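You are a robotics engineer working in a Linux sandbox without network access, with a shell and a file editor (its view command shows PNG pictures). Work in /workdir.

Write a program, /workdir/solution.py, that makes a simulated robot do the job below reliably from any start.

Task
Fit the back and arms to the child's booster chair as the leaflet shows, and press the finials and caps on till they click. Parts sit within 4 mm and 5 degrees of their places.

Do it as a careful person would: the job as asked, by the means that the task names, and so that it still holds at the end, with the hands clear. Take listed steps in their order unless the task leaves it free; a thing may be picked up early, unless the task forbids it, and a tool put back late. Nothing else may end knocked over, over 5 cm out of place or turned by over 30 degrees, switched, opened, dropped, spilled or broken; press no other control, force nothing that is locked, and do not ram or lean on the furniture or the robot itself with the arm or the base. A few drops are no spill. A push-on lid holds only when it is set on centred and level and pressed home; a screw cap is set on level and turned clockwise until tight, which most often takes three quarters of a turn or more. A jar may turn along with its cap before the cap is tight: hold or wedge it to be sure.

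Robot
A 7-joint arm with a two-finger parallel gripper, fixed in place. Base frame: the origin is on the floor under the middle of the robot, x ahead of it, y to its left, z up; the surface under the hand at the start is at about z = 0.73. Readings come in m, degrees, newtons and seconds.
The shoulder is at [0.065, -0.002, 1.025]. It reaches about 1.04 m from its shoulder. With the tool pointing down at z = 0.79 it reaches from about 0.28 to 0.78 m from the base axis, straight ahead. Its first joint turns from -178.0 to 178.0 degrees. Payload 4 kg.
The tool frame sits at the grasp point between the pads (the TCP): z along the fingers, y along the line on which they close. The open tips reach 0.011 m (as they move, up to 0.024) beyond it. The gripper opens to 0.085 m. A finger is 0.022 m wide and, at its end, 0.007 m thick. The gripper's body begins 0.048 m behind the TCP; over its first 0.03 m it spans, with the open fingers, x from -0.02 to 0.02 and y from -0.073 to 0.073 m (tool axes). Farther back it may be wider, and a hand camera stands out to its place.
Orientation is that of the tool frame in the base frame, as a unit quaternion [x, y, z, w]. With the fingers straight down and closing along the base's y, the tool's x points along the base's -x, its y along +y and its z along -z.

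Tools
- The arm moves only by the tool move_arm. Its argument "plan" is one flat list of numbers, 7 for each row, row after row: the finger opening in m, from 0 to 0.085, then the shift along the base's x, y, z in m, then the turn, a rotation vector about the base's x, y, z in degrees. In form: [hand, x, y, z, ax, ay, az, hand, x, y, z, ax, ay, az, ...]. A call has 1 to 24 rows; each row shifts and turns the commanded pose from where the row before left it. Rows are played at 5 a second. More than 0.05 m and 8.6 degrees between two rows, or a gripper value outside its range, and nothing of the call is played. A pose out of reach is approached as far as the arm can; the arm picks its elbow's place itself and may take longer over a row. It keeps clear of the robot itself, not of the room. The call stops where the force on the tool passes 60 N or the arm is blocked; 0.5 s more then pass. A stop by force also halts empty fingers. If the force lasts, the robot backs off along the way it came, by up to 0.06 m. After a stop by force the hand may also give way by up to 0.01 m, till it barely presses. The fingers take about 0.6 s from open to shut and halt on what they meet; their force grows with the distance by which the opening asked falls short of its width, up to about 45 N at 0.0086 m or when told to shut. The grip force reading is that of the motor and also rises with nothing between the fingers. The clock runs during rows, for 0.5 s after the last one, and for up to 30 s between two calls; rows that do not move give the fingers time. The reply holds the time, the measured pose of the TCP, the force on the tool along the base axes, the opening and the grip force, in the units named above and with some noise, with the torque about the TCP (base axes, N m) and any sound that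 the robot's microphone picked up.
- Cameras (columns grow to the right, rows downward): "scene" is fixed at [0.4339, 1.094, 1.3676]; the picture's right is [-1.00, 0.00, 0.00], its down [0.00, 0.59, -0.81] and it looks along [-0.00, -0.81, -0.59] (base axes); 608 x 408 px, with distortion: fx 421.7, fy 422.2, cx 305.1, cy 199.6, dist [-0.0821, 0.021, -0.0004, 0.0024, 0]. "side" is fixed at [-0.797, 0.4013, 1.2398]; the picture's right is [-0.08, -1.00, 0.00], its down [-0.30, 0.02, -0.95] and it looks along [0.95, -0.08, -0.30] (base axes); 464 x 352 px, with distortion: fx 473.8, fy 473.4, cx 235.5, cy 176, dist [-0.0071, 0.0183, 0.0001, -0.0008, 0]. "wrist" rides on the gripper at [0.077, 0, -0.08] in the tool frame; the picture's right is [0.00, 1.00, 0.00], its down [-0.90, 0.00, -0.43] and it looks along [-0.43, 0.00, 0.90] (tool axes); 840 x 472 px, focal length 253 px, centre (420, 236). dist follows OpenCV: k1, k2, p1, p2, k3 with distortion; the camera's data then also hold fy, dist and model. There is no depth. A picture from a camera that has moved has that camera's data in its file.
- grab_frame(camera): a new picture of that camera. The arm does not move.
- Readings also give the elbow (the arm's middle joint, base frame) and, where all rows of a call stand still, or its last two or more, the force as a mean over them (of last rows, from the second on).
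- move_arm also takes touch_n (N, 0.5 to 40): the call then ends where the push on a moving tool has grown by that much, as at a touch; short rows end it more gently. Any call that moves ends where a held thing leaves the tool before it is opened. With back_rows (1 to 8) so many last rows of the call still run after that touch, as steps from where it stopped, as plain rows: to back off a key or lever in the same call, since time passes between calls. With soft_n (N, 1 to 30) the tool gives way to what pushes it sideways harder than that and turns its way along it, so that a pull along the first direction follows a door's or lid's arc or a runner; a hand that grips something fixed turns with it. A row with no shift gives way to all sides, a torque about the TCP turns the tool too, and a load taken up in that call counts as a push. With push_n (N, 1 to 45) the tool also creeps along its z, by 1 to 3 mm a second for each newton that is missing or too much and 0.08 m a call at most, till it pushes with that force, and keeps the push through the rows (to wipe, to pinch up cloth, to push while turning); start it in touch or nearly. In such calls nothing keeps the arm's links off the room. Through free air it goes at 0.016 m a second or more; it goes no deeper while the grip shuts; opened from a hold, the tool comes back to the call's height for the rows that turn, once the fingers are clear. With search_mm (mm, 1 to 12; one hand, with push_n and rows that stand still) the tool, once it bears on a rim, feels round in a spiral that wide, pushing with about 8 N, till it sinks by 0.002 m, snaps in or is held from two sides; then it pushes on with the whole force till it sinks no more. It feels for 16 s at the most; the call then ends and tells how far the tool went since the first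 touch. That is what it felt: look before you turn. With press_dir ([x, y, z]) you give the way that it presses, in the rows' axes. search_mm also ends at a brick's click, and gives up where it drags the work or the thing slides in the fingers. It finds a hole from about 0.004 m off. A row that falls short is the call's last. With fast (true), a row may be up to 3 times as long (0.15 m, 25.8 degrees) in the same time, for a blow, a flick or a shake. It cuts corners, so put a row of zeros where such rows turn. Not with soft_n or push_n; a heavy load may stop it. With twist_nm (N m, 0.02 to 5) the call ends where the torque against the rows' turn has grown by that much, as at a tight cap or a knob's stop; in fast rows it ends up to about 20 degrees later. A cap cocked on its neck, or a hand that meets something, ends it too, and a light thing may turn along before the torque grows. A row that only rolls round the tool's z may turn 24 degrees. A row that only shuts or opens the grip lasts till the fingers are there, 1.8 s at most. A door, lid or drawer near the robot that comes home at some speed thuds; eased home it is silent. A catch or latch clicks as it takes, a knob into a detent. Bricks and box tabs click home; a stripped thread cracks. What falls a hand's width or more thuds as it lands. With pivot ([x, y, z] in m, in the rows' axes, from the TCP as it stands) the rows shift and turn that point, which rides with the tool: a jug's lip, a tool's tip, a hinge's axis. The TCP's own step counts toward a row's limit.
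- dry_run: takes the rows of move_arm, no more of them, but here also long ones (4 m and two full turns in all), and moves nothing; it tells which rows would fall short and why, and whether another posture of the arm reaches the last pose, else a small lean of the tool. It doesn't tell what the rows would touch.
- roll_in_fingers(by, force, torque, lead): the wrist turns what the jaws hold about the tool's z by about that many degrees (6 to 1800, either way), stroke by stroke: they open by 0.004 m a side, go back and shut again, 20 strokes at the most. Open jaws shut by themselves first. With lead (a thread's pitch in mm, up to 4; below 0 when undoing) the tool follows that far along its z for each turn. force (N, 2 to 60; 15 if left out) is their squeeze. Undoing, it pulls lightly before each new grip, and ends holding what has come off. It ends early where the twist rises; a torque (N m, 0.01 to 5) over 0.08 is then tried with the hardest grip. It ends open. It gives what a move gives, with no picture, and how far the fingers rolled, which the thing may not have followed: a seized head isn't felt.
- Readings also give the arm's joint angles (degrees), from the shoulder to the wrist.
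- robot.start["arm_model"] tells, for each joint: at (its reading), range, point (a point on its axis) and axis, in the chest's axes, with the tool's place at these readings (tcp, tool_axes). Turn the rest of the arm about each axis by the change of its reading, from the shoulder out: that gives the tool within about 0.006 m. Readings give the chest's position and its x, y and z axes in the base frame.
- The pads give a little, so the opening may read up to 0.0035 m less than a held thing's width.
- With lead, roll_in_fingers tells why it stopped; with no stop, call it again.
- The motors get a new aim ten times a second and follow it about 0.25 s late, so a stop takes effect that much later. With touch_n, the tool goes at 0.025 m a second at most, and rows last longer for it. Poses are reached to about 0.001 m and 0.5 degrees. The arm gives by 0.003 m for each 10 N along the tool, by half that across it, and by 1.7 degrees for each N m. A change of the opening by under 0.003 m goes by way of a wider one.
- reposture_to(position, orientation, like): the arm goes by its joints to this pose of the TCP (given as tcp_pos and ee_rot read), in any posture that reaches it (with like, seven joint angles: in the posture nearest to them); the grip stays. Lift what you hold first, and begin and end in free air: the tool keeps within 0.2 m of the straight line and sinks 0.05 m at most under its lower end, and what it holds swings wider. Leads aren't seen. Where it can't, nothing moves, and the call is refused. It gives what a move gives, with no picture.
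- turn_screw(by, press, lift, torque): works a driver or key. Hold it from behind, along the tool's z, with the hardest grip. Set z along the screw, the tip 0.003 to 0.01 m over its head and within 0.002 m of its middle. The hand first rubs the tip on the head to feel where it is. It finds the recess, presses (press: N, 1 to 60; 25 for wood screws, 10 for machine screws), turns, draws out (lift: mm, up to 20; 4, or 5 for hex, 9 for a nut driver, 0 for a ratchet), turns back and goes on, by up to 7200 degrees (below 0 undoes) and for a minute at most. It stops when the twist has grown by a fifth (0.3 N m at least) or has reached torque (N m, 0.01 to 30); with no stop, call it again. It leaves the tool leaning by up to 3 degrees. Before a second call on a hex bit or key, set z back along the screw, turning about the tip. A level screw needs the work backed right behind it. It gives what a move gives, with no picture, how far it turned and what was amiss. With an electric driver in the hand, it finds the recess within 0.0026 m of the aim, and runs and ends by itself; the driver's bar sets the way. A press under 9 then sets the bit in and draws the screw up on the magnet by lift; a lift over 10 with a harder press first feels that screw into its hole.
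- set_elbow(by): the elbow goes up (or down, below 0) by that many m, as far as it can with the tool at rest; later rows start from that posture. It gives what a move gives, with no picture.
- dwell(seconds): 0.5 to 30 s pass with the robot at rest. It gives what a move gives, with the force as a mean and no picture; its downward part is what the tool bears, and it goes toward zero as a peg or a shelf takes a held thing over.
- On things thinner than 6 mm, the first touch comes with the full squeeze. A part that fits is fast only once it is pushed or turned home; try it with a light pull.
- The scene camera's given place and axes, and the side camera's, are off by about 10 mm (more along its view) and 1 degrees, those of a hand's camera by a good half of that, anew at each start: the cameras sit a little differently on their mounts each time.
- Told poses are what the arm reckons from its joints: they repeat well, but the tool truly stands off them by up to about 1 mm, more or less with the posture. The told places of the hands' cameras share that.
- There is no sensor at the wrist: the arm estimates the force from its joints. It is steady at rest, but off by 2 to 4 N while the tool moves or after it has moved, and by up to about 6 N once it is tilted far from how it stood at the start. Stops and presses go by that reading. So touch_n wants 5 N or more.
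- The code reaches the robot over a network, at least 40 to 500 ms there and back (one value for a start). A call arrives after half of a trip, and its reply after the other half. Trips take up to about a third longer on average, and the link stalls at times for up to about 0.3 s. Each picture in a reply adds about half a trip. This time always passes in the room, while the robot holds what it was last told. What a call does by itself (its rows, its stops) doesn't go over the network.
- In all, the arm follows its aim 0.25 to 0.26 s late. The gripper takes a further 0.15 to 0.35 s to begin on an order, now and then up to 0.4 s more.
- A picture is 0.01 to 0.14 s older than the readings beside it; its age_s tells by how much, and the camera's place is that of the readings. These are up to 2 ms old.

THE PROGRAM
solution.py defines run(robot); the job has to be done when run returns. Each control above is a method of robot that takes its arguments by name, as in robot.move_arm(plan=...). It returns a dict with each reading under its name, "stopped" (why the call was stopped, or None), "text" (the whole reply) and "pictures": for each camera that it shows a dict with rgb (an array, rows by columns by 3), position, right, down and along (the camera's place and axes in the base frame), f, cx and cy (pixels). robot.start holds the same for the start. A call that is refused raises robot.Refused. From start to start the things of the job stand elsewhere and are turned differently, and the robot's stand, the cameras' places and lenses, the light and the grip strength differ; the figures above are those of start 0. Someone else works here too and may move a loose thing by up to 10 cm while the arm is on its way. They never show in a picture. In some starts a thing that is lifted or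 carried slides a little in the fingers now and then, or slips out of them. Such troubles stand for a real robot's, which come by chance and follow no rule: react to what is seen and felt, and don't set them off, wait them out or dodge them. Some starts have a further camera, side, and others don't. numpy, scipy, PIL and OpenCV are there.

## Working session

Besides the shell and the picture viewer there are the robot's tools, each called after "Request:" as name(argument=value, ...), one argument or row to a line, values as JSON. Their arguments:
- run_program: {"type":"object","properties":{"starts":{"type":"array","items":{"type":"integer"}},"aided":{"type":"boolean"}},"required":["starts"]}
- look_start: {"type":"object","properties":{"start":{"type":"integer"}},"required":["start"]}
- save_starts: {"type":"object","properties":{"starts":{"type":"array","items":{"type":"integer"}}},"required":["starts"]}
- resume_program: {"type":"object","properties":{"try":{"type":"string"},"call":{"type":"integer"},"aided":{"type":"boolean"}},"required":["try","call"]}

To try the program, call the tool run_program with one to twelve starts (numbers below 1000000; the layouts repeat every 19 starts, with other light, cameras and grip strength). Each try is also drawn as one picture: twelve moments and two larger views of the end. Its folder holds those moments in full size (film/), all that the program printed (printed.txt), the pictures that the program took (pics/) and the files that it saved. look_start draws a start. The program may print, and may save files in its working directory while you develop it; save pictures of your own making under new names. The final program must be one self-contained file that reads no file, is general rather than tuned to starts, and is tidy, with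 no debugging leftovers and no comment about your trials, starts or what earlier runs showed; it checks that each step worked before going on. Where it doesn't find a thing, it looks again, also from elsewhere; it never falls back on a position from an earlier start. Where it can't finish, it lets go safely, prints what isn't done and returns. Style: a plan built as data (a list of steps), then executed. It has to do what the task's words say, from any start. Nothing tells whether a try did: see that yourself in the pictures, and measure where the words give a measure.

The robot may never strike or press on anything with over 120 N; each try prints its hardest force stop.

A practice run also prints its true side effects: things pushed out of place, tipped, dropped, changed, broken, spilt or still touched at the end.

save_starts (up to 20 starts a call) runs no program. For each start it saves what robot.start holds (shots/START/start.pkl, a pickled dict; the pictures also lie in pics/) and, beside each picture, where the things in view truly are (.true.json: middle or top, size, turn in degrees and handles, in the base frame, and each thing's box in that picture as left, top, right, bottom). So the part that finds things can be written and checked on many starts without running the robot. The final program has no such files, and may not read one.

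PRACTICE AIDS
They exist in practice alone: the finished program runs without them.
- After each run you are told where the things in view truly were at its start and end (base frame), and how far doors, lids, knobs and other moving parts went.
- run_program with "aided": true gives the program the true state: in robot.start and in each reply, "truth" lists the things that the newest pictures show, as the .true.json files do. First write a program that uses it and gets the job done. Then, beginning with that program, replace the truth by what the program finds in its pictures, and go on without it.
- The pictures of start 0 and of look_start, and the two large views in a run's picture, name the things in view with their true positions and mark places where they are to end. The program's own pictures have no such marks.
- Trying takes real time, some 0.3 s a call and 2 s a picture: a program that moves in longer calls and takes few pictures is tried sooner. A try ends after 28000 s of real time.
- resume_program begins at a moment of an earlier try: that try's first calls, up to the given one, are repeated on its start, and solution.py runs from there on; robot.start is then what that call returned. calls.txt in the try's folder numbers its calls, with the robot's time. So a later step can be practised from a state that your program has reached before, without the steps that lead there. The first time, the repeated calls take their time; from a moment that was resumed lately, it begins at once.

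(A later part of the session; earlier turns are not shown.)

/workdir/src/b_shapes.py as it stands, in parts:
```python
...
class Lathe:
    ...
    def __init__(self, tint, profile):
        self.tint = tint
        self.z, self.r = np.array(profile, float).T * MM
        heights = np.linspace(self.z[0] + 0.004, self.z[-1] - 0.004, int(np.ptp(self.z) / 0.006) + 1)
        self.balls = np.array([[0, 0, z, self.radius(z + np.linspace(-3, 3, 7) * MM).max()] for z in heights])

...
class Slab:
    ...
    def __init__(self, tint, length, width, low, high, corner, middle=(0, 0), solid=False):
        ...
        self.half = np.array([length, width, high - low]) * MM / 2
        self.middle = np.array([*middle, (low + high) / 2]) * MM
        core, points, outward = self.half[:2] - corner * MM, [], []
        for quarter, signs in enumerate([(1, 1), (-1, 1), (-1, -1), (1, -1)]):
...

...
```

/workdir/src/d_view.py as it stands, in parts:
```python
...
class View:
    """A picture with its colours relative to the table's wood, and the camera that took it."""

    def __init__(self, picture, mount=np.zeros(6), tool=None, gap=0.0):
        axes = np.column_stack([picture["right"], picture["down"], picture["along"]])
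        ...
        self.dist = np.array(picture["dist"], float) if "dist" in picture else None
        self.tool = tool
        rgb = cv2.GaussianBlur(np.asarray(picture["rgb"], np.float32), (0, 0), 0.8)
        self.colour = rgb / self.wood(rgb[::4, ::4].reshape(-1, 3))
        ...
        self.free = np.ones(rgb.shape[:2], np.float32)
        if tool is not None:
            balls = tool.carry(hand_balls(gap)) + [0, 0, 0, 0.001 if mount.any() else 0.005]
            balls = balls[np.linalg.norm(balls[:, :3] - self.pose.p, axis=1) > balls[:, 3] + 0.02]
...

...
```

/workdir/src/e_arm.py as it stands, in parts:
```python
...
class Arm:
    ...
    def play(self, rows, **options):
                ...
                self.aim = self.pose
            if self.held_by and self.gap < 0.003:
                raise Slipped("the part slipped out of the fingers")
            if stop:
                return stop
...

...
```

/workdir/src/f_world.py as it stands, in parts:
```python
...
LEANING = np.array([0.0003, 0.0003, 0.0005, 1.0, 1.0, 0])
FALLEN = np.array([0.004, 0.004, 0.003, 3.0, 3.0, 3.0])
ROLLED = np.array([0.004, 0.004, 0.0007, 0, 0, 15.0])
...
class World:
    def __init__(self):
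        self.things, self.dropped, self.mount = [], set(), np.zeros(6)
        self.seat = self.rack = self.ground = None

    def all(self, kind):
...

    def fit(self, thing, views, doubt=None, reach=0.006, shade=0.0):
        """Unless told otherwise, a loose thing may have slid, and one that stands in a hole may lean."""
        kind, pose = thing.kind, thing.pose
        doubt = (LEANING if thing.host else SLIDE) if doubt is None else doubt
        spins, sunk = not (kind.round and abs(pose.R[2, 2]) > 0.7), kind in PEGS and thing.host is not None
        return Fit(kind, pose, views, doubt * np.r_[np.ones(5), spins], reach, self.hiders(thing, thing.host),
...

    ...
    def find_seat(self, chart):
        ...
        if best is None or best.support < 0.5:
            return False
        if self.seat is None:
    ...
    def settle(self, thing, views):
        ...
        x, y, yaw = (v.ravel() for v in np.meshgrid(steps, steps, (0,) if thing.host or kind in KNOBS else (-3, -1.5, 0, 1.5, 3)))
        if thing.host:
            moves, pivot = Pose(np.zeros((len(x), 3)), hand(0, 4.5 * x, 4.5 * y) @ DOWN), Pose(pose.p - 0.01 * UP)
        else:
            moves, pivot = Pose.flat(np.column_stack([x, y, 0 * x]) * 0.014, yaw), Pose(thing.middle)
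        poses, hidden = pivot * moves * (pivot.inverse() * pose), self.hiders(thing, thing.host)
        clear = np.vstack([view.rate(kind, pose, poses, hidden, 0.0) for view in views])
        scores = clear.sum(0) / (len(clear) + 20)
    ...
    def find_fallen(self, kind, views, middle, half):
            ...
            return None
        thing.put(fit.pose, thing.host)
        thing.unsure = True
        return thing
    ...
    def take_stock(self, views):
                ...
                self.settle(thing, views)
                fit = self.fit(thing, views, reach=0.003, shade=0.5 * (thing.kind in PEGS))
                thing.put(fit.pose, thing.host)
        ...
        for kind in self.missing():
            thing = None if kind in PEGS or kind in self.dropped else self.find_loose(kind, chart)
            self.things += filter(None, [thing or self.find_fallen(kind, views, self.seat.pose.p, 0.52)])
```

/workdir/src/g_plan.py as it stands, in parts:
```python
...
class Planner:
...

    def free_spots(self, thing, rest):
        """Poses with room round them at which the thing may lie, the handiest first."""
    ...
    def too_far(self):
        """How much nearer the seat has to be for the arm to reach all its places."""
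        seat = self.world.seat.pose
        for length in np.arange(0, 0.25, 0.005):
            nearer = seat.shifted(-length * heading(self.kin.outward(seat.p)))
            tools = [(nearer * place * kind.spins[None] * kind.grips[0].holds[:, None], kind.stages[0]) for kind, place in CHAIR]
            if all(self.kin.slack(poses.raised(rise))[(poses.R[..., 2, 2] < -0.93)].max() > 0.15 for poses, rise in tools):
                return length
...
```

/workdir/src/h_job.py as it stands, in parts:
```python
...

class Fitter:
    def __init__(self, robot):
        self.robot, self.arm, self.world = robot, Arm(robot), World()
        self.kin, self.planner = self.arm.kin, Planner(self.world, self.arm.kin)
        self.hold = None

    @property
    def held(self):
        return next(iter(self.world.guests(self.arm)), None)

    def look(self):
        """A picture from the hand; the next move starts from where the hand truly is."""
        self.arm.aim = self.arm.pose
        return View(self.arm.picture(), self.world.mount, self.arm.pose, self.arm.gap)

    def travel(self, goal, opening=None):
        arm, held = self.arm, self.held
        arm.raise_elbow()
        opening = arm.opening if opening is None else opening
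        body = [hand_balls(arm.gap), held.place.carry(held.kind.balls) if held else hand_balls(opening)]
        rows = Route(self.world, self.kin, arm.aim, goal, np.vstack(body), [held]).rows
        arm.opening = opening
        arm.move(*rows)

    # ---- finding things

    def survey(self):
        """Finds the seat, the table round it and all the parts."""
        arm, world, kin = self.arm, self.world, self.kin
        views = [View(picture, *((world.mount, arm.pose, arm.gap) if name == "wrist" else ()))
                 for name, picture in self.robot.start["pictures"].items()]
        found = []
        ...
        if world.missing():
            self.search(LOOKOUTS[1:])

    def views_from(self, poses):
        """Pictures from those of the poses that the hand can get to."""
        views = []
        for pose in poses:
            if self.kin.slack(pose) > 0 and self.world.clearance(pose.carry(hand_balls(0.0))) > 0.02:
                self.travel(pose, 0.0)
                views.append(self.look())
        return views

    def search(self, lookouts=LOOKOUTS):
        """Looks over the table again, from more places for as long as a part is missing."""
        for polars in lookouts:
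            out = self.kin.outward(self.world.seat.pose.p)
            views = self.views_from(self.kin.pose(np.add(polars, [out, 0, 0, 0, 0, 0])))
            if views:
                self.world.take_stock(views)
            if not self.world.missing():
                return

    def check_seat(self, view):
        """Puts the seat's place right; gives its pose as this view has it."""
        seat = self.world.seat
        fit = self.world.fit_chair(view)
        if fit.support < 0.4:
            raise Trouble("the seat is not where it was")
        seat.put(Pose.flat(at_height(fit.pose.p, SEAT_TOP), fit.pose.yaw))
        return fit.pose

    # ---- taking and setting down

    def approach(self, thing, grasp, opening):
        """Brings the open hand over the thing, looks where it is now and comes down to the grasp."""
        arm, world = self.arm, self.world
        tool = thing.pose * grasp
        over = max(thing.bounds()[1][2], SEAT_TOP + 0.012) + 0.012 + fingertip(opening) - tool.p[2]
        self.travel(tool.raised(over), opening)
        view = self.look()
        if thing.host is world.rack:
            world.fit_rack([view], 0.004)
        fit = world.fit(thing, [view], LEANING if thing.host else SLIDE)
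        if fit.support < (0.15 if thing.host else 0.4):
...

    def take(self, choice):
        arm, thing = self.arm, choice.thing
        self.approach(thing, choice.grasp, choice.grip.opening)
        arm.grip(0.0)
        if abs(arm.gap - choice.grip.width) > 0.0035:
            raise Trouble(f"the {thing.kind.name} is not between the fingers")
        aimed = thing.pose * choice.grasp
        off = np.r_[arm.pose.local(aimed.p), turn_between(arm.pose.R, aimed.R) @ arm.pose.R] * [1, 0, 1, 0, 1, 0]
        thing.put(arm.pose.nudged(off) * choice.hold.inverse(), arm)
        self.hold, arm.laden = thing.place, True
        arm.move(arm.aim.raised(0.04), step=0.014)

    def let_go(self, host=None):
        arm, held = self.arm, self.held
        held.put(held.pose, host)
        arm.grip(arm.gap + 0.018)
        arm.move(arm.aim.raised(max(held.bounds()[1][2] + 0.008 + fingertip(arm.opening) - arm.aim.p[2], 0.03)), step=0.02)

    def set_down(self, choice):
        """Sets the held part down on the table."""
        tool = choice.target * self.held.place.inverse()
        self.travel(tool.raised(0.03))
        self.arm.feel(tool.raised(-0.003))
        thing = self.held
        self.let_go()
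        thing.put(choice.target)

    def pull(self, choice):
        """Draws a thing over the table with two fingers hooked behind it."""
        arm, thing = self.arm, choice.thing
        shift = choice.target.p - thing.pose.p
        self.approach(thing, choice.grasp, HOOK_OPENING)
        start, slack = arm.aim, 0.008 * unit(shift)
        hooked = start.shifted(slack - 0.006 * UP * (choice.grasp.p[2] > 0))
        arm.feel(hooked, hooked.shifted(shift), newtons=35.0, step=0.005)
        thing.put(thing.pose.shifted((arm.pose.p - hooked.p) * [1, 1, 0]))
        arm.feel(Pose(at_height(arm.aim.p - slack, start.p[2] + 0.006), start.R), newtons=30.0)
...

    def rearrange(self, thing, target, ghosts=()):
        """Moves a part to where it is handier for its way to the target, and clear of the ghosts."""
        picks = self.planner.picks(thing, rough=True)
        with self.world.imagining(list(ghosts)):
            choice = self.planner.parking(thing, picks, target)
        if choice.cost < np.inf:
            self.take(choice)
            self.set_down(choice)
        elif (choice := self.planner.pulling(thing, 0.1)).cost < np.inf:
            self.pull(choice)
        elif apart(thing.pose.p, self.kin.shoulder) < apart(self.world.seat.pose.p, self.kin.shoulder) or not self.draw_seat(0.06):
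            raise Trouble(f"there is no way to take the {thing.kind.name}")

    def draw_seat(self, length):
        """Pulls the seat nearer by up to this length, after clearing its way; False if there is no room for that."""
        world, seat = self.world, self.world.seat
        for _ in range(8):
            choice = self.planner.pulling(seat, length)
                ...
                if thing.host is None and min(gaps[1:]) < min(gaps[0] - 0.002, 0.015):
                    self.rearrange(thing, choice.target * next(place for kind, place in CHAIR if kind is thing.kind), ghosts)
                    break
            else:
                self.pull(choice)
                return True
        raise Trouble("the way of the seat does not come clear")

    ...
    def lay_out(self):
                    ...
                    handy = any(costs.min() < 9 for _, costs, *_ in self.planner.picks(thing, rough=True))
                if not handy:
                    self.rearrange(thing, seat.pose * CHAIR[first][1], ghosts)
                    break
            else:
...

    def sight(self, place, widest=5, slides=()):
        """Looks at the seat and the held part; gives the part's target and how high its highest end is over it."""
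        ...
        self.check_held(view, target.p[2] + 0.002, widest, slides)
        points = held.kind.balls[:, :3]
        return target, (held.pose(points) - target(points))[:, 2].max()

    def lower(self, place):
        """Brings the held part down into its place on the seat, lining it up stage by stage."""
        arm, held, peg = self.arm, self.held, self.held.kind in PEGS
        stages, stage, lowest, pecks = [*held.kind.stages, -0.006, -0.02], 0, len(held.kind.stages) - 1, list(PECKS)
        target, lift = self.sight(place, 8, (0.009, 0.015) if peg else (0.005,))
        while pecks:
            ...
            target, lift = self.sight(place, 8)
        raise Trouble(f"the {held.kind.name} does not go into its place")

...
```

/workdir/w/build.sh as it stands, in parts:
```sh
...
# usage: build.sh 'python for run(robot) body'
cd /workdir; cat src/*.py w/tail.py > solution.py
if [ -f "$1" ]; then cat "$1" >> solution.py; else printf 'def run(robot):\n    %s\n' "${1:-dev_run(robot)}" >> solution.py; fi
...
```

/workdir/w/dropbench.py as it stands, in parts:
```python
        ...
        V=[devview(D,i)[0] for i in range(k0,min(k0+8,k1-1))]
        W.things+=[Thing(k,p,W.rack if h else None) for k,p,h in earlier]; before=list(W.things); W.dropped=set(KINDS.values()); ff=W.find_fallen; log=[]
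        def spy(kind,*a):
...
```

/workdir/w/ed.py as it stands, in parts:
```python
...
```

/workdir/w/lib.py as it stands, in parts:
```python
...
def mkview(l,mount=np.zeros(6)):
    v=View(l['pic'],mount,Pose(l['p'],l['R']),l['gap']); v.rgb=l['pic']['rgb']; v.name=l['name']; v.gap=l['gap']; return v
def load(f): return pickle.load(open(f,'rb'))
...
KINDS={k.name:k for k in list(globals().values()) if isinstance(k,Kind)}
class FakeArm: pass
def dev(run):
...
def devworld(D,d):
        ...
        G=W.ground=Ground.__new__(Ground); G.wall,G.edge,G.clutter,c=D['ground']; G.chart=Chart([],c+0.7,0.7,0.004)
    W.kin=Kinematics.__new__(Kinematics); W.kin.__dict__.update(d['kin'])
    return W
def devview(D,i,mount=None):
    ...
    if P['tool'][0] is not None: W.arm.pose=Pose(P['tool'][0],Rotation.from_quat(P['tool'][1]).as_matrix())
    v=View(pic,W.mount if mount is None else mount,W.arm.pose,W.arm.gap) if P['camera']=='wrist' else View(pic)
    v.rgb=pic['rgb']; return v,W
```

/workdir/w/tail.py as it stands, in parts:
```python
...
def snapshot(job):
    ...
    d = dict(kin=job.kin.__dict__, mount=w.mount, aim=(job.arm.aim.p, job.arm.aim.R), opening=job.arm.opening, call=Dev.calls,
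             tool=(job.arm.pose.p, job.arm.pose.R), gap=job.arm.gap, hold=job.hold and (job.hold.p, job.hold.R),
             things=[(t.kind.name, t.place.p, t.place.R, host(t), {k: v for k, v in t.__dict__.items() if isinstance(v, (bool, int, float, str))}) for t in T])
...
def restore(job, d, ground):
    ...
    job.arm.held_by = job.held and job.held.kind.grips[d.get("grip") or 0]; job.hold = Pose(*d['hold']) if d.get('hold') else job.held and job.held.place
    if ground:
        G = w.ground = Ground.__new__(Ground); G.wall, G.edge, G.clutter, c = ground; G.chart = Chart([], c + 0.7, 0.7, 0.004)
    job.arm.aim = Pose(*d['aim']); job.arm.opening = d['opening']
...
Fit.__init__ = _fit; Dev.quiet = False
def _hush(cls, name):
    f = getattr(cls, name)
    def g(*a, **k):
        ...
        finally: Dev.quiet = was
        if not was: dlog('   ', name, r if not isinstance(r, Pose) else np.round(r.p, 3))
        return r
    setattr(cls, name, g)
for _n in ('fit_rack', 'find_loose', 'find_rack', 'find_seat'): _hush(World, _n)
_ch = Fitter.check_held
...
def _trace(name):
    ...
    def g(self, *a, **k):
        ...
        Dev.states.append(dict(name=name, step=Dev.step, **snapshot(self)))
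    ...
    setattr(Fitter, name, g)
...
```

```bash
cd /workdir/w; cat > e8.py <<'E'
from ed import *
sub(E,'''            if self.held_by and self.gap < 0.003:
''','''            if self.held_by and self.gap < 0.003:
                self.held_by = None
''')
sub(D,'''    def __init__(self, picture, mount=np.zeros(6), tool=None, gap=0.0):''','''    def __init__(self, picture, mount=np.zeros(6), body=None):''')
sub(D,'''    """A picture with its colours relative to the table's wood, and the camera that took it."""''','''    """A picture with its colours relative to the table's wood, and its camera; body is what hides a part of it, as balls."""''')
sub(D,"        self.tool = tool\n","")
sub(D,'''        if tool is not None:
            balls = tool.carry(hand_balls(gap)) + [''','''        if body is not None:
            balls = body + [''')
sub(F,"self.things, self.dropped, self.mount = [], set(), np.zeros(6)","self.things, self.mount, self.tidy = [], np.zeros(6), True")
sub(F,"thing = None if kind in PEGS or kind in self.dropped else self.find_loose(kind, chart)","thing = self.find_loose(kind, chart) if self.tidy and kind not in PEGS else None")
sub(F,'''    def fit(self, thing, views, doubt=None, reach=0.006, shade=0.0):
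''','''    def fit(self, thing, views, doubt=None, reach=0.006, shade=None):
''')
sub(F,'''        spins, sunk = not''','''        shade = 0.5 * (kind in PEGS and thing.host is not self.rack) if shade is None else shade
        spins, sunk = not''')
sub(F,"fit = self.fit(thing, views, reach=0.003, shade=0.5 * (thing.kind in PEGS))","fit = self.fit(thing, views, reach=0.003)")
sub(G,'''        seat = self.world.seat.pose
        for length in''','''        seat = self.world.seat.pose
        places = [(kind, place) for kind, place in CHAIR if not self.world.standing_at(seat * place)]
        for length in''')
sub(G,"kind.stages[0]) for kind, place in CHAIR]\n            if all","kind.stages[0]) for kind, place in places]\n            if all")
sub(G,"far enough","far enough") if False else None
sub(G,'''    def free_spots(''','''    def pressing(self, thing):
        """The best pose of the shut fingers on top of the thing."""
        top = at_height(thing.middle, thing.pose(thing.kind.solids[0].top)[2])
        yaw, pitch = (v.ravel() for v in np.meshgrid(np.arange(-150, 151, 30), (0, 10, 20)))
        R = hand(self.kin.outward(top) + yaw, pitch)
        tools = Pose(top - fingertip(0.0) * R[..., 2], R)
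        return tools[self.cost(tools, 0.0, 0.03, [thing]).argmin()]

    def free_spots(''')
sub(B,'''        self.z, self.r = np.array(profile, float).T * MM
''','''        self.z, self.r = np.array(profile, float).T * MM
        self.top = self.z[-1] * UP
''')
sub(B,'''        self.middle = np.array([*middle, (low + high) / 2]) * MM
''','''        self.middle, self.top = np.array([*middle, (low + high) / 2]) * MM, np.array([*middle, high]) * MM
''')
cut(H,'class Fitter:','    # ---- finding things','''class Fitter:
    def __init__(self, robot):
        self.robot, self.arm, self.world = robot, Arm(robot), World()
        self.kin, self.planner = self.arm.kin, Planner(self.world, self.arm.kin)
        self.hold = self.origin = None

    @property
    def held(self):
        return next(iter(self.world.guests(self.arm)), None)

    def body(self):
        """The hand and what it holds, as balls in the tool's axes."""
        held = self.held
        return np.vstack([hand_balls(self.arm.gap)] + ([held.place.carry(held.kind.balls)] if held else []))

    def look(self, at_held=False):
        """A picture from the hand; the next move starts from where the hand truly is."""
        arm = self.arm
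        arm.aim = arm.pose
        return View(arm.picture(), self.world.mount, arm.pose.carry(hand_balls(arm.gap) if at_held else self.body()))

    def travel(self, goal, opening=None):
        arm, held = self.arm, self.held
        arm.raise_elbow()
        opening = arm.opening if opening is None else opening
        body = self.body() if held else np.vstack([self.body(), hand_balls(opening)])
        rows = Route(self.world, self.kin, arm.aim, goal, body, [held]).rows
        arm.opening = opening
        arm.move(*rows)

''')
sub(H,'''View(picture, *((world.mount, arm.pose, arm.gap) if name == "wrist" else ()))''','''View(picture, body=arm.pose.carry(self.body()) if name == "wrist" else None)''')
sub(H,'''            self.search(LOOKOUTS[1:])
''','''            self.search(LOOKOUTS[1:])
        world.tidy = False
''')
cut(H,'    def views_from(','    # ---- taking and setting down','''    def views_from(self, poses):
        """Pictures from those of the poses that the hand can get to."""
        views = []
        for pose in poses:
            if self.kin.slack(pose) > 0 and self.world.clearance(pose.carry(self.body()), [self.held]) > 0.015:
                with suppress(NoWay):
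                    self.travel(pose, 0.0)
                    views.append(self.look())
        return views

    def look_closely(self, thing):
        """Finds the thing anew in views from all sides, or drops it from the list; gives those views."""
        world, thing.unsure = self.world, False
        views = self.views_from(self.planner.viewpoints(thing.middle))
        if len(views) > 1:
            world.things.remove(thing)
            if found := world.find_fallen(thing.kind, views, thing.middle, 0.14):
                thing.put(found.pose, found.host)
                world.things.append(thing)
        return views

    def search(self, lookouts=LOOKOUTS):
        """Looks over the table again, from more places for as long as a part is missing."""
        world, views = self.world, []
        for polars in lookouts:
            out = self.kin.outward(world.seat.pose.p)
            views = views[-7:] + self.views_from(self.kin.pose(np.add(polars, [out, 0, 0, 0, 0, 0])))
            if views:
                world.take_stock(views)
            for thing in world.spare():
                if thing.unsure:
                    views += self.look_closely(thing)[::2]
            if not world.missing():
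                return

    def check(self, host, view, ignoring=()):
        """Puts the place of the seat or the rack right; gives its pose as this view has it."""
        fit = self.world.fit_host(host, [view], SETTLED, ignoring=ignoring)
        if fit.support < 0.4:
            raise Trouble(f"the {host.kind.name} is not where it was")
        host.put(Pose.flat(at_height(fit.pose.p, host.pose.p[2]), fit.pose.yaw))
        return fit.pose

''')
cut(H,'''        if thing.host is world.rack:
            world.fit_rack''','''        thing.put(fit.pose, thing.host)
        tool = fit.pose * grasp''','''        if thing.host:
            self.check(thing.host, view)
        fit = world.fit(thing, [view])
        if fit.support < (0.15 if thing.host else 0.4):
            raise Trouble(f"the {thing.kind.name} is not where it was")
''')
cut(H,'    def take(self','    def pull(self','''    def take(self, choice):
        arm, thing = self.arm, choice.thing
        if thing is self.held:
            return
        thing.unsure = True
        self.approach(thing, choice.grasp, choice.grip.opening)
        arm.grip(0.0)
        if abs(arm.gap - choice.grip.width) > 0.0035:
            raise Trouble(f"the {thing.kind.name} is not between the fingers")
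        aimed, self.origin = thing.pose * choice.grasp, Choice(0, thing, thing.pose, host=thing.host)
        off = np.r_[arm.pose.local(aimed.p), turn_between(arm.pose.R, aimed.R) @ arm.pose.R] * [1, 0, 1, 0, 1, 0]
        thing.put(arm.pose.nudged(off) * choice.hold.inverse(), arm)
        self.hold, arm.held_by, thing.unsure = thing.place, choice.grip, False
        arm.move(arm.aim.raised(0.04), step=0.014)

    def let_go(self, pose, host):
        """Opens the fingers and lifts the hand clear of the part, which is then at this pose."""
        arm, held = self.arm, self.held
        held.put(pose, host)
        arm.grip(arm.gap + 0.018)
        arm.move(arm.aim.raised(max(held.bounds()[1][2] + 0.008 + fingertip(arm.opening) - arm.aim.p[2], 0.03)), step=0.02)

    def set_down(self, choice):
        """Sets the held part down on the table, or into a place on its host."""
        thing, host = self.held, choice.host
        tool = choice.target * thing.place.inverse()
        self.travel(tool.raised(thing.kind.stages[0] if host else 0.03))
        if host:
            place, clicks = host.pose.inverse() * choice.target, self.arm.clicks
            self.lower(host, place)
            self.press(host, place, clicks)
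        else:
            self.arm.feel(tool.raised(-0.003))
            self.let_go(choice.target, None)

''')
cut(H,'    def rearrange(','    def draw_seat(','''    def rearrange(self, thing, target, ghosts=()):
        """Moves a part to where it is handier for its way to the target, and clear of the ghosts; False if it can't."""
        picks, shoulder = self.planner.picks(thing, rough=True), self.kin.shoulder
        with self.world.imagining(list(ghosts)):
            choice = self.planner.parking(thing, picks, target)
        if choice.cost < np.inf:
            self.take(choice)
            self.set_down(choice)
        elif self.held:
            self.set_down(self.origin)
        elif (choice := self.planner.pulling(thing, 0.1)).cost < np.inf:
            self.pull(choice)
        else:
            return apart(thing.pose.p, shoulder) > apart(self.world.seat.pose.p, shoulder) + 0.1 and self.draw_seat(0.06)
        return True

''')
sub(H,'''                    self.rearrange(thing, choice.target * next(place for kind, place in CHAIR if kind is thing.kind), ghosts)
                    break
''','''                    if not self.rearrange(thing, choice.target * next(at for kind, at in CHAIR if kind is thing.kind), ghosts):
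                        return False
                    break
''')
sub(H,'''        raise Trouble("the way of the seat does not come clear")''','''        return False''')
sub(H,'''                if not handy:
                    self.rearrange(thing, seat.pose * CHAIR[first][1], ghosts)
                    break''','''                if not handy and self.rearrange(thing, seat.pose * CHAIR[first][1], ghosts):
                    break''')
cut(H,'    def sight(self','        points = held.kind.balls','''    def sight(self, host, place, widest, slides=()):
        """Looks at the host and the held part; gives the part's target and how high its highest end is over it."""
        view, held = self.look(at_held=True), self.held
        target = self.check(host, view) * place
        self.check_held(view, target.p[2] + 0.002, widest, slides)
''')
sub(H,'''    def lower(self, place):
        """Brings the held part down into its place on the seat, lining''','''    def lower(self, host, place):
        """Brings the held part down into its place on the host, lining''')
sub(H,"self.sight(place,","self.sight(host, place,",0)
cut(H,'''        raise Trouble(f"the {held.kind.name} does not go into''',None,'''        arm.feel(self.tool_for(target.raised(stages[0])), newtons=15.0)
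        raise Trouble(f"the {held.kind.name} does not go into its place")

    def press(self, host, place, clicks):
        """Presses the held part home and lets go; a knob that has not clicked by then is pressed with the shut fingers."""
        arm, thing = self.arm, self.held
        for newtons in (10.0, 18.0):
            arm.feel(arm.aim.raised(-0.006), newtons=newtons, step=0.002)
            if thing.kind not in KNOBS or arm.clicks > clicks:
                return self.let_go(host.pose * place, host)
        self.let_go(host.pose * place, host)
        self.push_home(thing)

    def push_home(self, thing):
        """Presses a part that sits at its place with the shut fingers."""
        arm, tool, clicks = self.arm, self.planner.pressing(thing), self.arm.clicks
        thing.unsure = True
        self.travel(tool.raised(0.025), 0.0)
        arm.feel(tool.raised(-0.025), newtons=35.0 if thing.kind in KNOBS else 12.0)
        arm.move(tool.raised(0.03), step=0.02)
        if thing.kind in KNOBS and arm.clicks == clicks and arm.clicks <= sum(t.fitted for t in self.world.things if t.kind in KNOBS):
            raise Trouble(f"the {thing.kind.name} did not click")

    def sits(self, thing, views):
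        """Whether the views show the part within the allowed bounds of its place on the seat."""
        seat = self.world.fit_host(self.world.seat, views, SETTLED, ignoring=[thing]).pose
        fit, target = self.world.fit(thing, views, SEATED if len(views) == 1 else FALLEN, 0.004, 0.5), seat * thing.place
        return fit.support > 0.4 and norm(fit.pose(thing.kind.middle) - target(thing.kind.middle)) < 0.004 and fit.pose.lean < 4

    def verify(self, thing):
        """Checks that the part sits in its place, from more sides if one look leaves that open."""
        views, thing.unsure = [self.look()], True
        self.check(self.world.seat, views[0], [thing])
        if not (self.sits(thing, views) or self.sits(thing, views + self.views_from(self.planner.viewpoints(thing.middle)[:4]))):
            raise Trouble(f"the {thing.kind.name} does not sit in its place")
        thing.fitted, thing.unsure = True, False

    def fetch(self, kind, place):
        """Takes a part of this kind so that it can be brought to its place; one that is out of the rack goes first."""
        world, planner = self.world, self.planner
        for limit in range(20, 80, 10):
            target, spare = world.seat.pose * place, sorted(world.spare(kind), key=lambda t: apart(t.middle, self.kin.shoulder))
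            for things in ([self.held], ) if self.held else ([t for t in spare if t.host is not world.rack], spare):
                choice = cheapest(planner.direct(thing, target) for thing in things)
                if choice.cost < limit:
                    self.take(choice)
                    return choice._replace(host=world.seat)
                if things and not self.held and (length := planner.too_far()) and self.draw_seat(length + 0.015):
                    break
                if any(self.rearrange(thing, target) for thing in things):
                    break
            else:
                break
        raise Trouble(f"there is no way to bring the {kind.name} to its place" if spare else f"no {kind.name} was found")

    def fit(self, kind, place):
        """Fits a part of this kind at its place on the seat."""
        seat = self.world.seat
        thing = self.world.standing_at(seat.pose * place)
        if thing and thing.kind is kind and thing.host is seat:
            thing.put(seat.pose * place, seat)
            self.push_home(thing)
        else:
            choice = self.fetch(kind, place)
            thing = choice.thing
            self.set_down(choice)
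        self.verify(thing)

    def finish(self):
        """Lifts the hand clear and checks all parts once more."""
        world = self.world
        views = self.views_from(self.kin.pose(np.add(OVERVIEW[::-1], [self.kin.outward(world.seat.pose.p), 0, 0, 0, 0, 0])))
        for thing in world.guests(world.seat):
            if world.fit(thing, views, SEATED, 0.004, 0.5).support < 0.3:
                print(f"The {thing.kind.name} at {thing.place.p[0] / MM:.0f} mm is not clearly seen in its place.")

    # ---- after trouble

    def back_off(self):
        """Lifts the hand out of the work; unless it still holds a part, it opens first."""
        arm, held = self.arm, self.held
        if not arm.held_by:
            arm.grip(max(arm.opening, min(arm.gap + 0.018, 0.085)) if not arm.opening else arm.opening)
        if held and not arm.held_by:
            held.put(self.origin.target, self.origin.host)
            held.unsure = True
        rises = [rise for rise in (0.0, 0.03, 0.06, 0.09) if not rise or self.kin.slack(arm.aim.raised(rise)) > 0]
        arm.play(arm.rows_through([arm.aim.raised(rises[-1])], 0.02, 8.5))

    def recover(self):
        self.back_off()
        if self.world.ground:
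            self.search()

    def give_up(self):
        """Puts a held part back and lifts the hand."""
        with suppress(Trouble):
            self.back_off()
            if self.held:
                self.set_down(self.origin._replace(target=self.origin.target, host=None))


Step = namedtuple("Step", "words action arguments", defaults=[()])
PLAN = [Step("find the parts", Fitter.survey),
        Step("draw the seat within reach", Fitter.draw_seat_near),
        Step("lay the parts out within reach", Fitter.lay_out),
        *[Step(f"fit the {kind.name} at {place.p[0] / MM:.0f} mm", Fitter.fit, (kind, place)) for kind, place in CHAIR],
        Step("look the chair over", Fitter.finish)]
TRIES = 6


def attempt(fitter, step):
    """Carries out a step, taking stock anew after each failure; False if it can't be done."""
    for count in range(TRIES):
        try:
            if count:
                fitter.recover()
            step.action(fitter, *step.arguments)
            return True
        except (Trouble, fitter.robot.Refused) as trouble:
            print(f"Trying to {step.words}: {trouble}.")
    return False


def run(robot):
    fitter = Fitter(robot)
    for done, step in enumerate(PLAN):
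        if not attempt(fitter, step):
            fitter.give_up()
            print("Not done:", "; ".join(left.words for left in PLAN[done:]))
            return
    print("The chair is put together.")
''')
sub(H,"arm.grip(max(arm.opening, min(arm.gap + 0.018, 0.085)) if not arm.opening else arm.opening)","arm.grip(arm.opening or min(arm.gap + 0.018, 0.085))")
sub(H,"self.origin._replace(target=self.origin.target, host=None)","self.origin._replace(host=None)")
sub(F,"FALLEN = np.array(","SEATED = np.array([0.002, 0.002, 0.001, 1.5, 1.5, 1.5])\nFALLEN = np.array(")
sub(H,'''        """Finds the seat, the table round it and all the parts."""
        arm, world, kin = self.arm, self.world, self.kin
''','''        """Finds the seat, the table round it and all the parts."""
        arm, world, kin = self.arm, self.world, self.kin
        world.forget()
''')
sub(F,'''    def __init__(self):
        self.things, self.mount, self.tidy = [], np.zeros(6), True
        self.seat = self.rack = self.ground = None
''','''    """What is known of the table and the things on it; while it is tidy, all parts lie as they were laid out."""

    def __init__(self):
        self.forget()

    def forget(self):
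        self.things, self.mount, self.tidy = [], np.zeros(6), True
        self.seat = self.rack = self.ground = None
''')
sub(H,"        if self.world.ground:\n            self.search()","        if not self.world.tidy:\n            self.search()")
# dev tools
sub('w/lib.py',"v=View(pic,W.mount if mount is None else mount,W.arm.pose,W.arm.gap)","v=View(pic,W.mount if mount is None else mount,W.arm.pose.carry(hand_balls(W.arm.gap)))")
sub('w/lib.py',"v=View(l['pic'],mount,Pose(l['p'],l['R']),l['gap'])","v=View(l['pic'],mount,Pose(l['p'],l['R']).carry(hand_balls(l['gap'])))")
sub('w/lib.py',"class FakeArm: pass","class FakeArm(Arm):\n    pose=gap=None\n    def __init__(s): pass")
sub('w/lib.py',"    W.kin=Kinematics.__new__","    W.tidy=False; A.held_by=W.held and W.held.kind.grips[d.get('grip') or 0]\n    W.kin=Kinematics.__new__")
sub('w/tail.py',"gap=job.arm.gap, hold=","gap=job.arm.gap, grip=job.arm.held_by and job.held.kind.grips.index(job.arm.held_by), clicks=job.arm.clicks,\n             origin=job.origin and (job.origin.target.p, job.origin.target.R, job.origin.host and T.index(job.origin.host)), hold=")
sub('w/tail.py',"    if ground:\n        G = w.ground","    w.tidy = False; job.arm.clicks = d.get('clicks', 0)\n    if d.get('origin'): p, R, h = d['origin']; job.origin = Choice(0, job.held, Pose(p, R), host=None if h is None else w.things[h])\n    if ground:\n        G = w.ground")
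sub('w/tail.py',"for _n in ('fit_rack', 'find_loose', 'find_rack', 'find_seat'): _hush(World, _n)","for _n in ('find_loose', 'find_rack', 'find_seat', 'find_fallen'): _hush(World, _n)")
sub('w/tail.py',"if not was: dlog('   ', name, r if not isinstance(r, Pose) else np.round(r.p, 3))","""if not was: dlog('   ', name, r if not isinstance(r, Thing) else describe(r))
        if name == 'find_fallen': dlog('       ', a[1].name, *[f"{f.support:.2f}/{f.count} l{f.pose.lean:.0f} {describe(Thing(t.kind, f.pose, t.host), 1)} |" for t, f in sorted(a[0].debug, key=lambda x: -(x[1].support - 0.55) * x[1].count)[:4]])""")
sub('w/tail.py',"def _hush(cls, name):","""NAMES = {'back post': 'back post', 'arm post': 'arm post', 'spindle': 'spindle', 'armrest': 'chair armrest', 'crest rail': 'rail', 'finial': 'finial', 'cap': 'cap'}
def describe(t, short=0):
    c = t.pose((t.kind.balls[:, :3].min(0) + t.kind.balls[:, :3].max(0)) / 2); T = [u for p in Dev.pics[-1:] for u in p['truth'] or [] if NAMES[t.kind.name] in u['name']]
    u = min(T, key=lambda u: norm(u['centre'] - c), default=None); true = f"e{norm(u['centre'] - c) * 1000:.0f} t{u['tilt']}" if u else ''
    return true if short else f"{t.kind.name} {np.round(c, 3)} lean {t.pose.lean:.0f} {t.host and t.host.kind.name} TRUE {true}"
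def _hush(cls, name):""")
sub('w/tail.py',"'recover', 'inspect',","'recover', 'finish', 'look_closely', 'push_home', 'give_up',")
sub('w/tail.py','f"cost {x.cost:.1f} {x.thing.kind.name}" if isinstance(x, Choice)','f"cost {x.cost:.1f} {x.thing.kind.name} {x.grip and x.thing.kind.grips.index(x.grip)} {x.host and x.host.kind.name}" if isinstance(x, Choice)')
cut('w/tail.py',"    self.reply = self.robot.move_arm(plan=[float(v) for i, r in enumerate(rows)","Arm.play = _play_dropping","""    self.reply = self.robot.move_arm(plan=[float(v) for i, r in enumerate(rows) for v in (self.opening if i < k else self.gap + 0.008, *r)] + [self.gap + 0.008] + [0.0] * 6)
    self.aim = self.pose; self.held_by = None
    raise Slipped('forced drop')
""")
cut('w/tail.py','def dev_run(',None,'''def dev_run(robot, resume=None, last=99, drops=0.0, kinds=None):
    job = begin(robot, resume); rng = np.random.default_rng(int(next(iter(robot.start['pictures'].values()))['rgb'].sum()) % 100000 if robot.start.get('pictures') else 0)
    global TRIES; TRIES = 4
    try:
        if resume and len(resume) > 2: job.recover()
        for Dev.step in range(Dev.step, min(len(PLAN), last + 1)):
            step = PLAN[Dev.step]; Dev.drop = None
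            if step.arguments and rng.random() < drops and (kinds is None or step.arguments[0] in kinds): Dev.drop = int(rng.integers(1, 16))
            if not attempt(job, step._replace(action=getattr(Fitter, step.action.__name__))):
                job.give_up(); print('GAVE UP at step', Dev.step, Dev.t); break
        else: print('finished', Dev.t)
    except Exception as e:
        dlog(traceback.format_exc()); print('CRASH at step', Dev.step, Dev.t, repr(e))
    finally: dump()
''')
E
python3 e8.py; cd ..; sed -i 's/W.dropped=set(KINDS.values()); //' w/dropbench.py; w/build.sh; grep -n "check_seat\|fit_rack\|fit_chair" src/*.py w/tail.py; cat > w/t.py <<'E'
from lib import *
# rack check in the approach views of old runs
for r in ('021_start54','021_start58','025_start12','025_start33','025_start48'):
    D=dev(r); out=[]
    for i,P in enumerate(D['pics']):
        st=[d for d in D['states'] if d['call']<P['state']['call']]
        if st and st[-1]['name']=='take' and P['state']['opening']<0.031 and P['state']['opening']>0.02:
            v,W=devview(D,i); f=W.fit_host(W.rack,[v],SETTLED); out.append(f"{f.support:.2f}/{f.count}({norm(f.pose.p-W.rack.pose.p)*1000:.1f})")
    print(r,*out)
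E
python3 w/t.py
```

```text
 1839 total
021_start54 0.77/105(0.9) 0.71/121(0.9) 0.50/167(1.3) 0.48/173(0.5) 0.53/181(1.3) 0.64/171(0.5) 0.68/172(0.5) 0.71/145(1.6) 0.83/139(0.6)
021_start58 0.85/88(1.4) 0.76/130(0.7) 0.46/226(1.3) 0.51/154(0.9) 0.83/146(1.8) 0.77/175(0.5) 0.73/163(0.6) 0.89/107(0.4) 0.85/135(0.4)
025_start12 0.53/83(1.9) 0.52/122(1.5) 0.35/210(1.8) 0.48/195(0.7) 0.56/154(2.1) 0.61/164(0.7) 0.69/133(0.3) 0.87/127(1.1) 0.76/163(1.7)
025_start33 0.55/95(1.7) 0.42/145(1.0) 0.43/129(1.1) 0.56/132(0.7) 0.43/169(0.4) 0.44/167(1.2)
025_start48 0.42/93(1.7) 0.43/131(1.3) 0.47/109(2.1) 0.31/141(1.5) 0.41/145(2.5) 0.43/138(1.5)
```

```bash
cd /workdir; ls; ls src w; wc -l src/*.py; cat w/build.sh
```

```text
pics
runs
shots
solution.py
src
start0
w
src:
a_core.py
b_shapes.py
c_parts.py
d_view.py
e_arm.py
f_world.py
g_plan.py
h_job.py

w:
a.png
a.txt
armbench.py
armset.pkl
armset.py
b.png
b.txt
ba0.py
base0.py
bench.py
build.sh
cam.py
d0.npy
dropbench.py
dropset.py
e1.py
e2.py
e3.py
e4.py
e5.py
e6.py
e7.py
e8.py
ed.py
exp1.py
exp2.py
held_t.py
held_v.py
hm.py
kin_t.py
lib.py
m_scene_0.png
m_scene_18.png
m_scene_9.png
m_wrist_0.png
m_wrist_12.png
m_wrist_18.png
m_wrist_6.png
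maps.py
misses.py
mkworlds.py
mont.py
mounts.pkl
o.png
only_survey.py
pegbench.py
pegset.pkl
pegset.py
plan_t.py
pv.py
pv2.py
rackbench.py
reach.py
res.pkl
res0.3.pkl
res0.6.pkl
res0.pkl
res1.0.pkl
shapefit.py
src_old1
src_old2
src_old3
src_old4
src_old5
survey.py
surveys.py
t.py
t1.py
t2.py
t3.py
tail.py
thelp.py
truth.py
viasrc.py
worlds.pkl
  154 src/a_core.py
  214 src/b_shapes.py
   80 src/c_parts.py
  220 src/d_view.py
  128 src/e_arm.py
  347 src/f_world.py
  245 src/g_plan.py
  451 src/h_job.py
 1839 total
#!/bin/bash
# usage: build.sh 'python for run(robot) body'
cd /workdir; cat src/*.py w/tail.py > solution.py
if [ -f "$1" ]; then cat "$1" >> solution.py; else printf 'def run(robot):\n    %s\n' "${1:-dev_run(robot)}" >> solution.py; fi
python3 -c "import runpy; runpy.run_path('solution.py')" && wc -l src/*.py | tail -1
```

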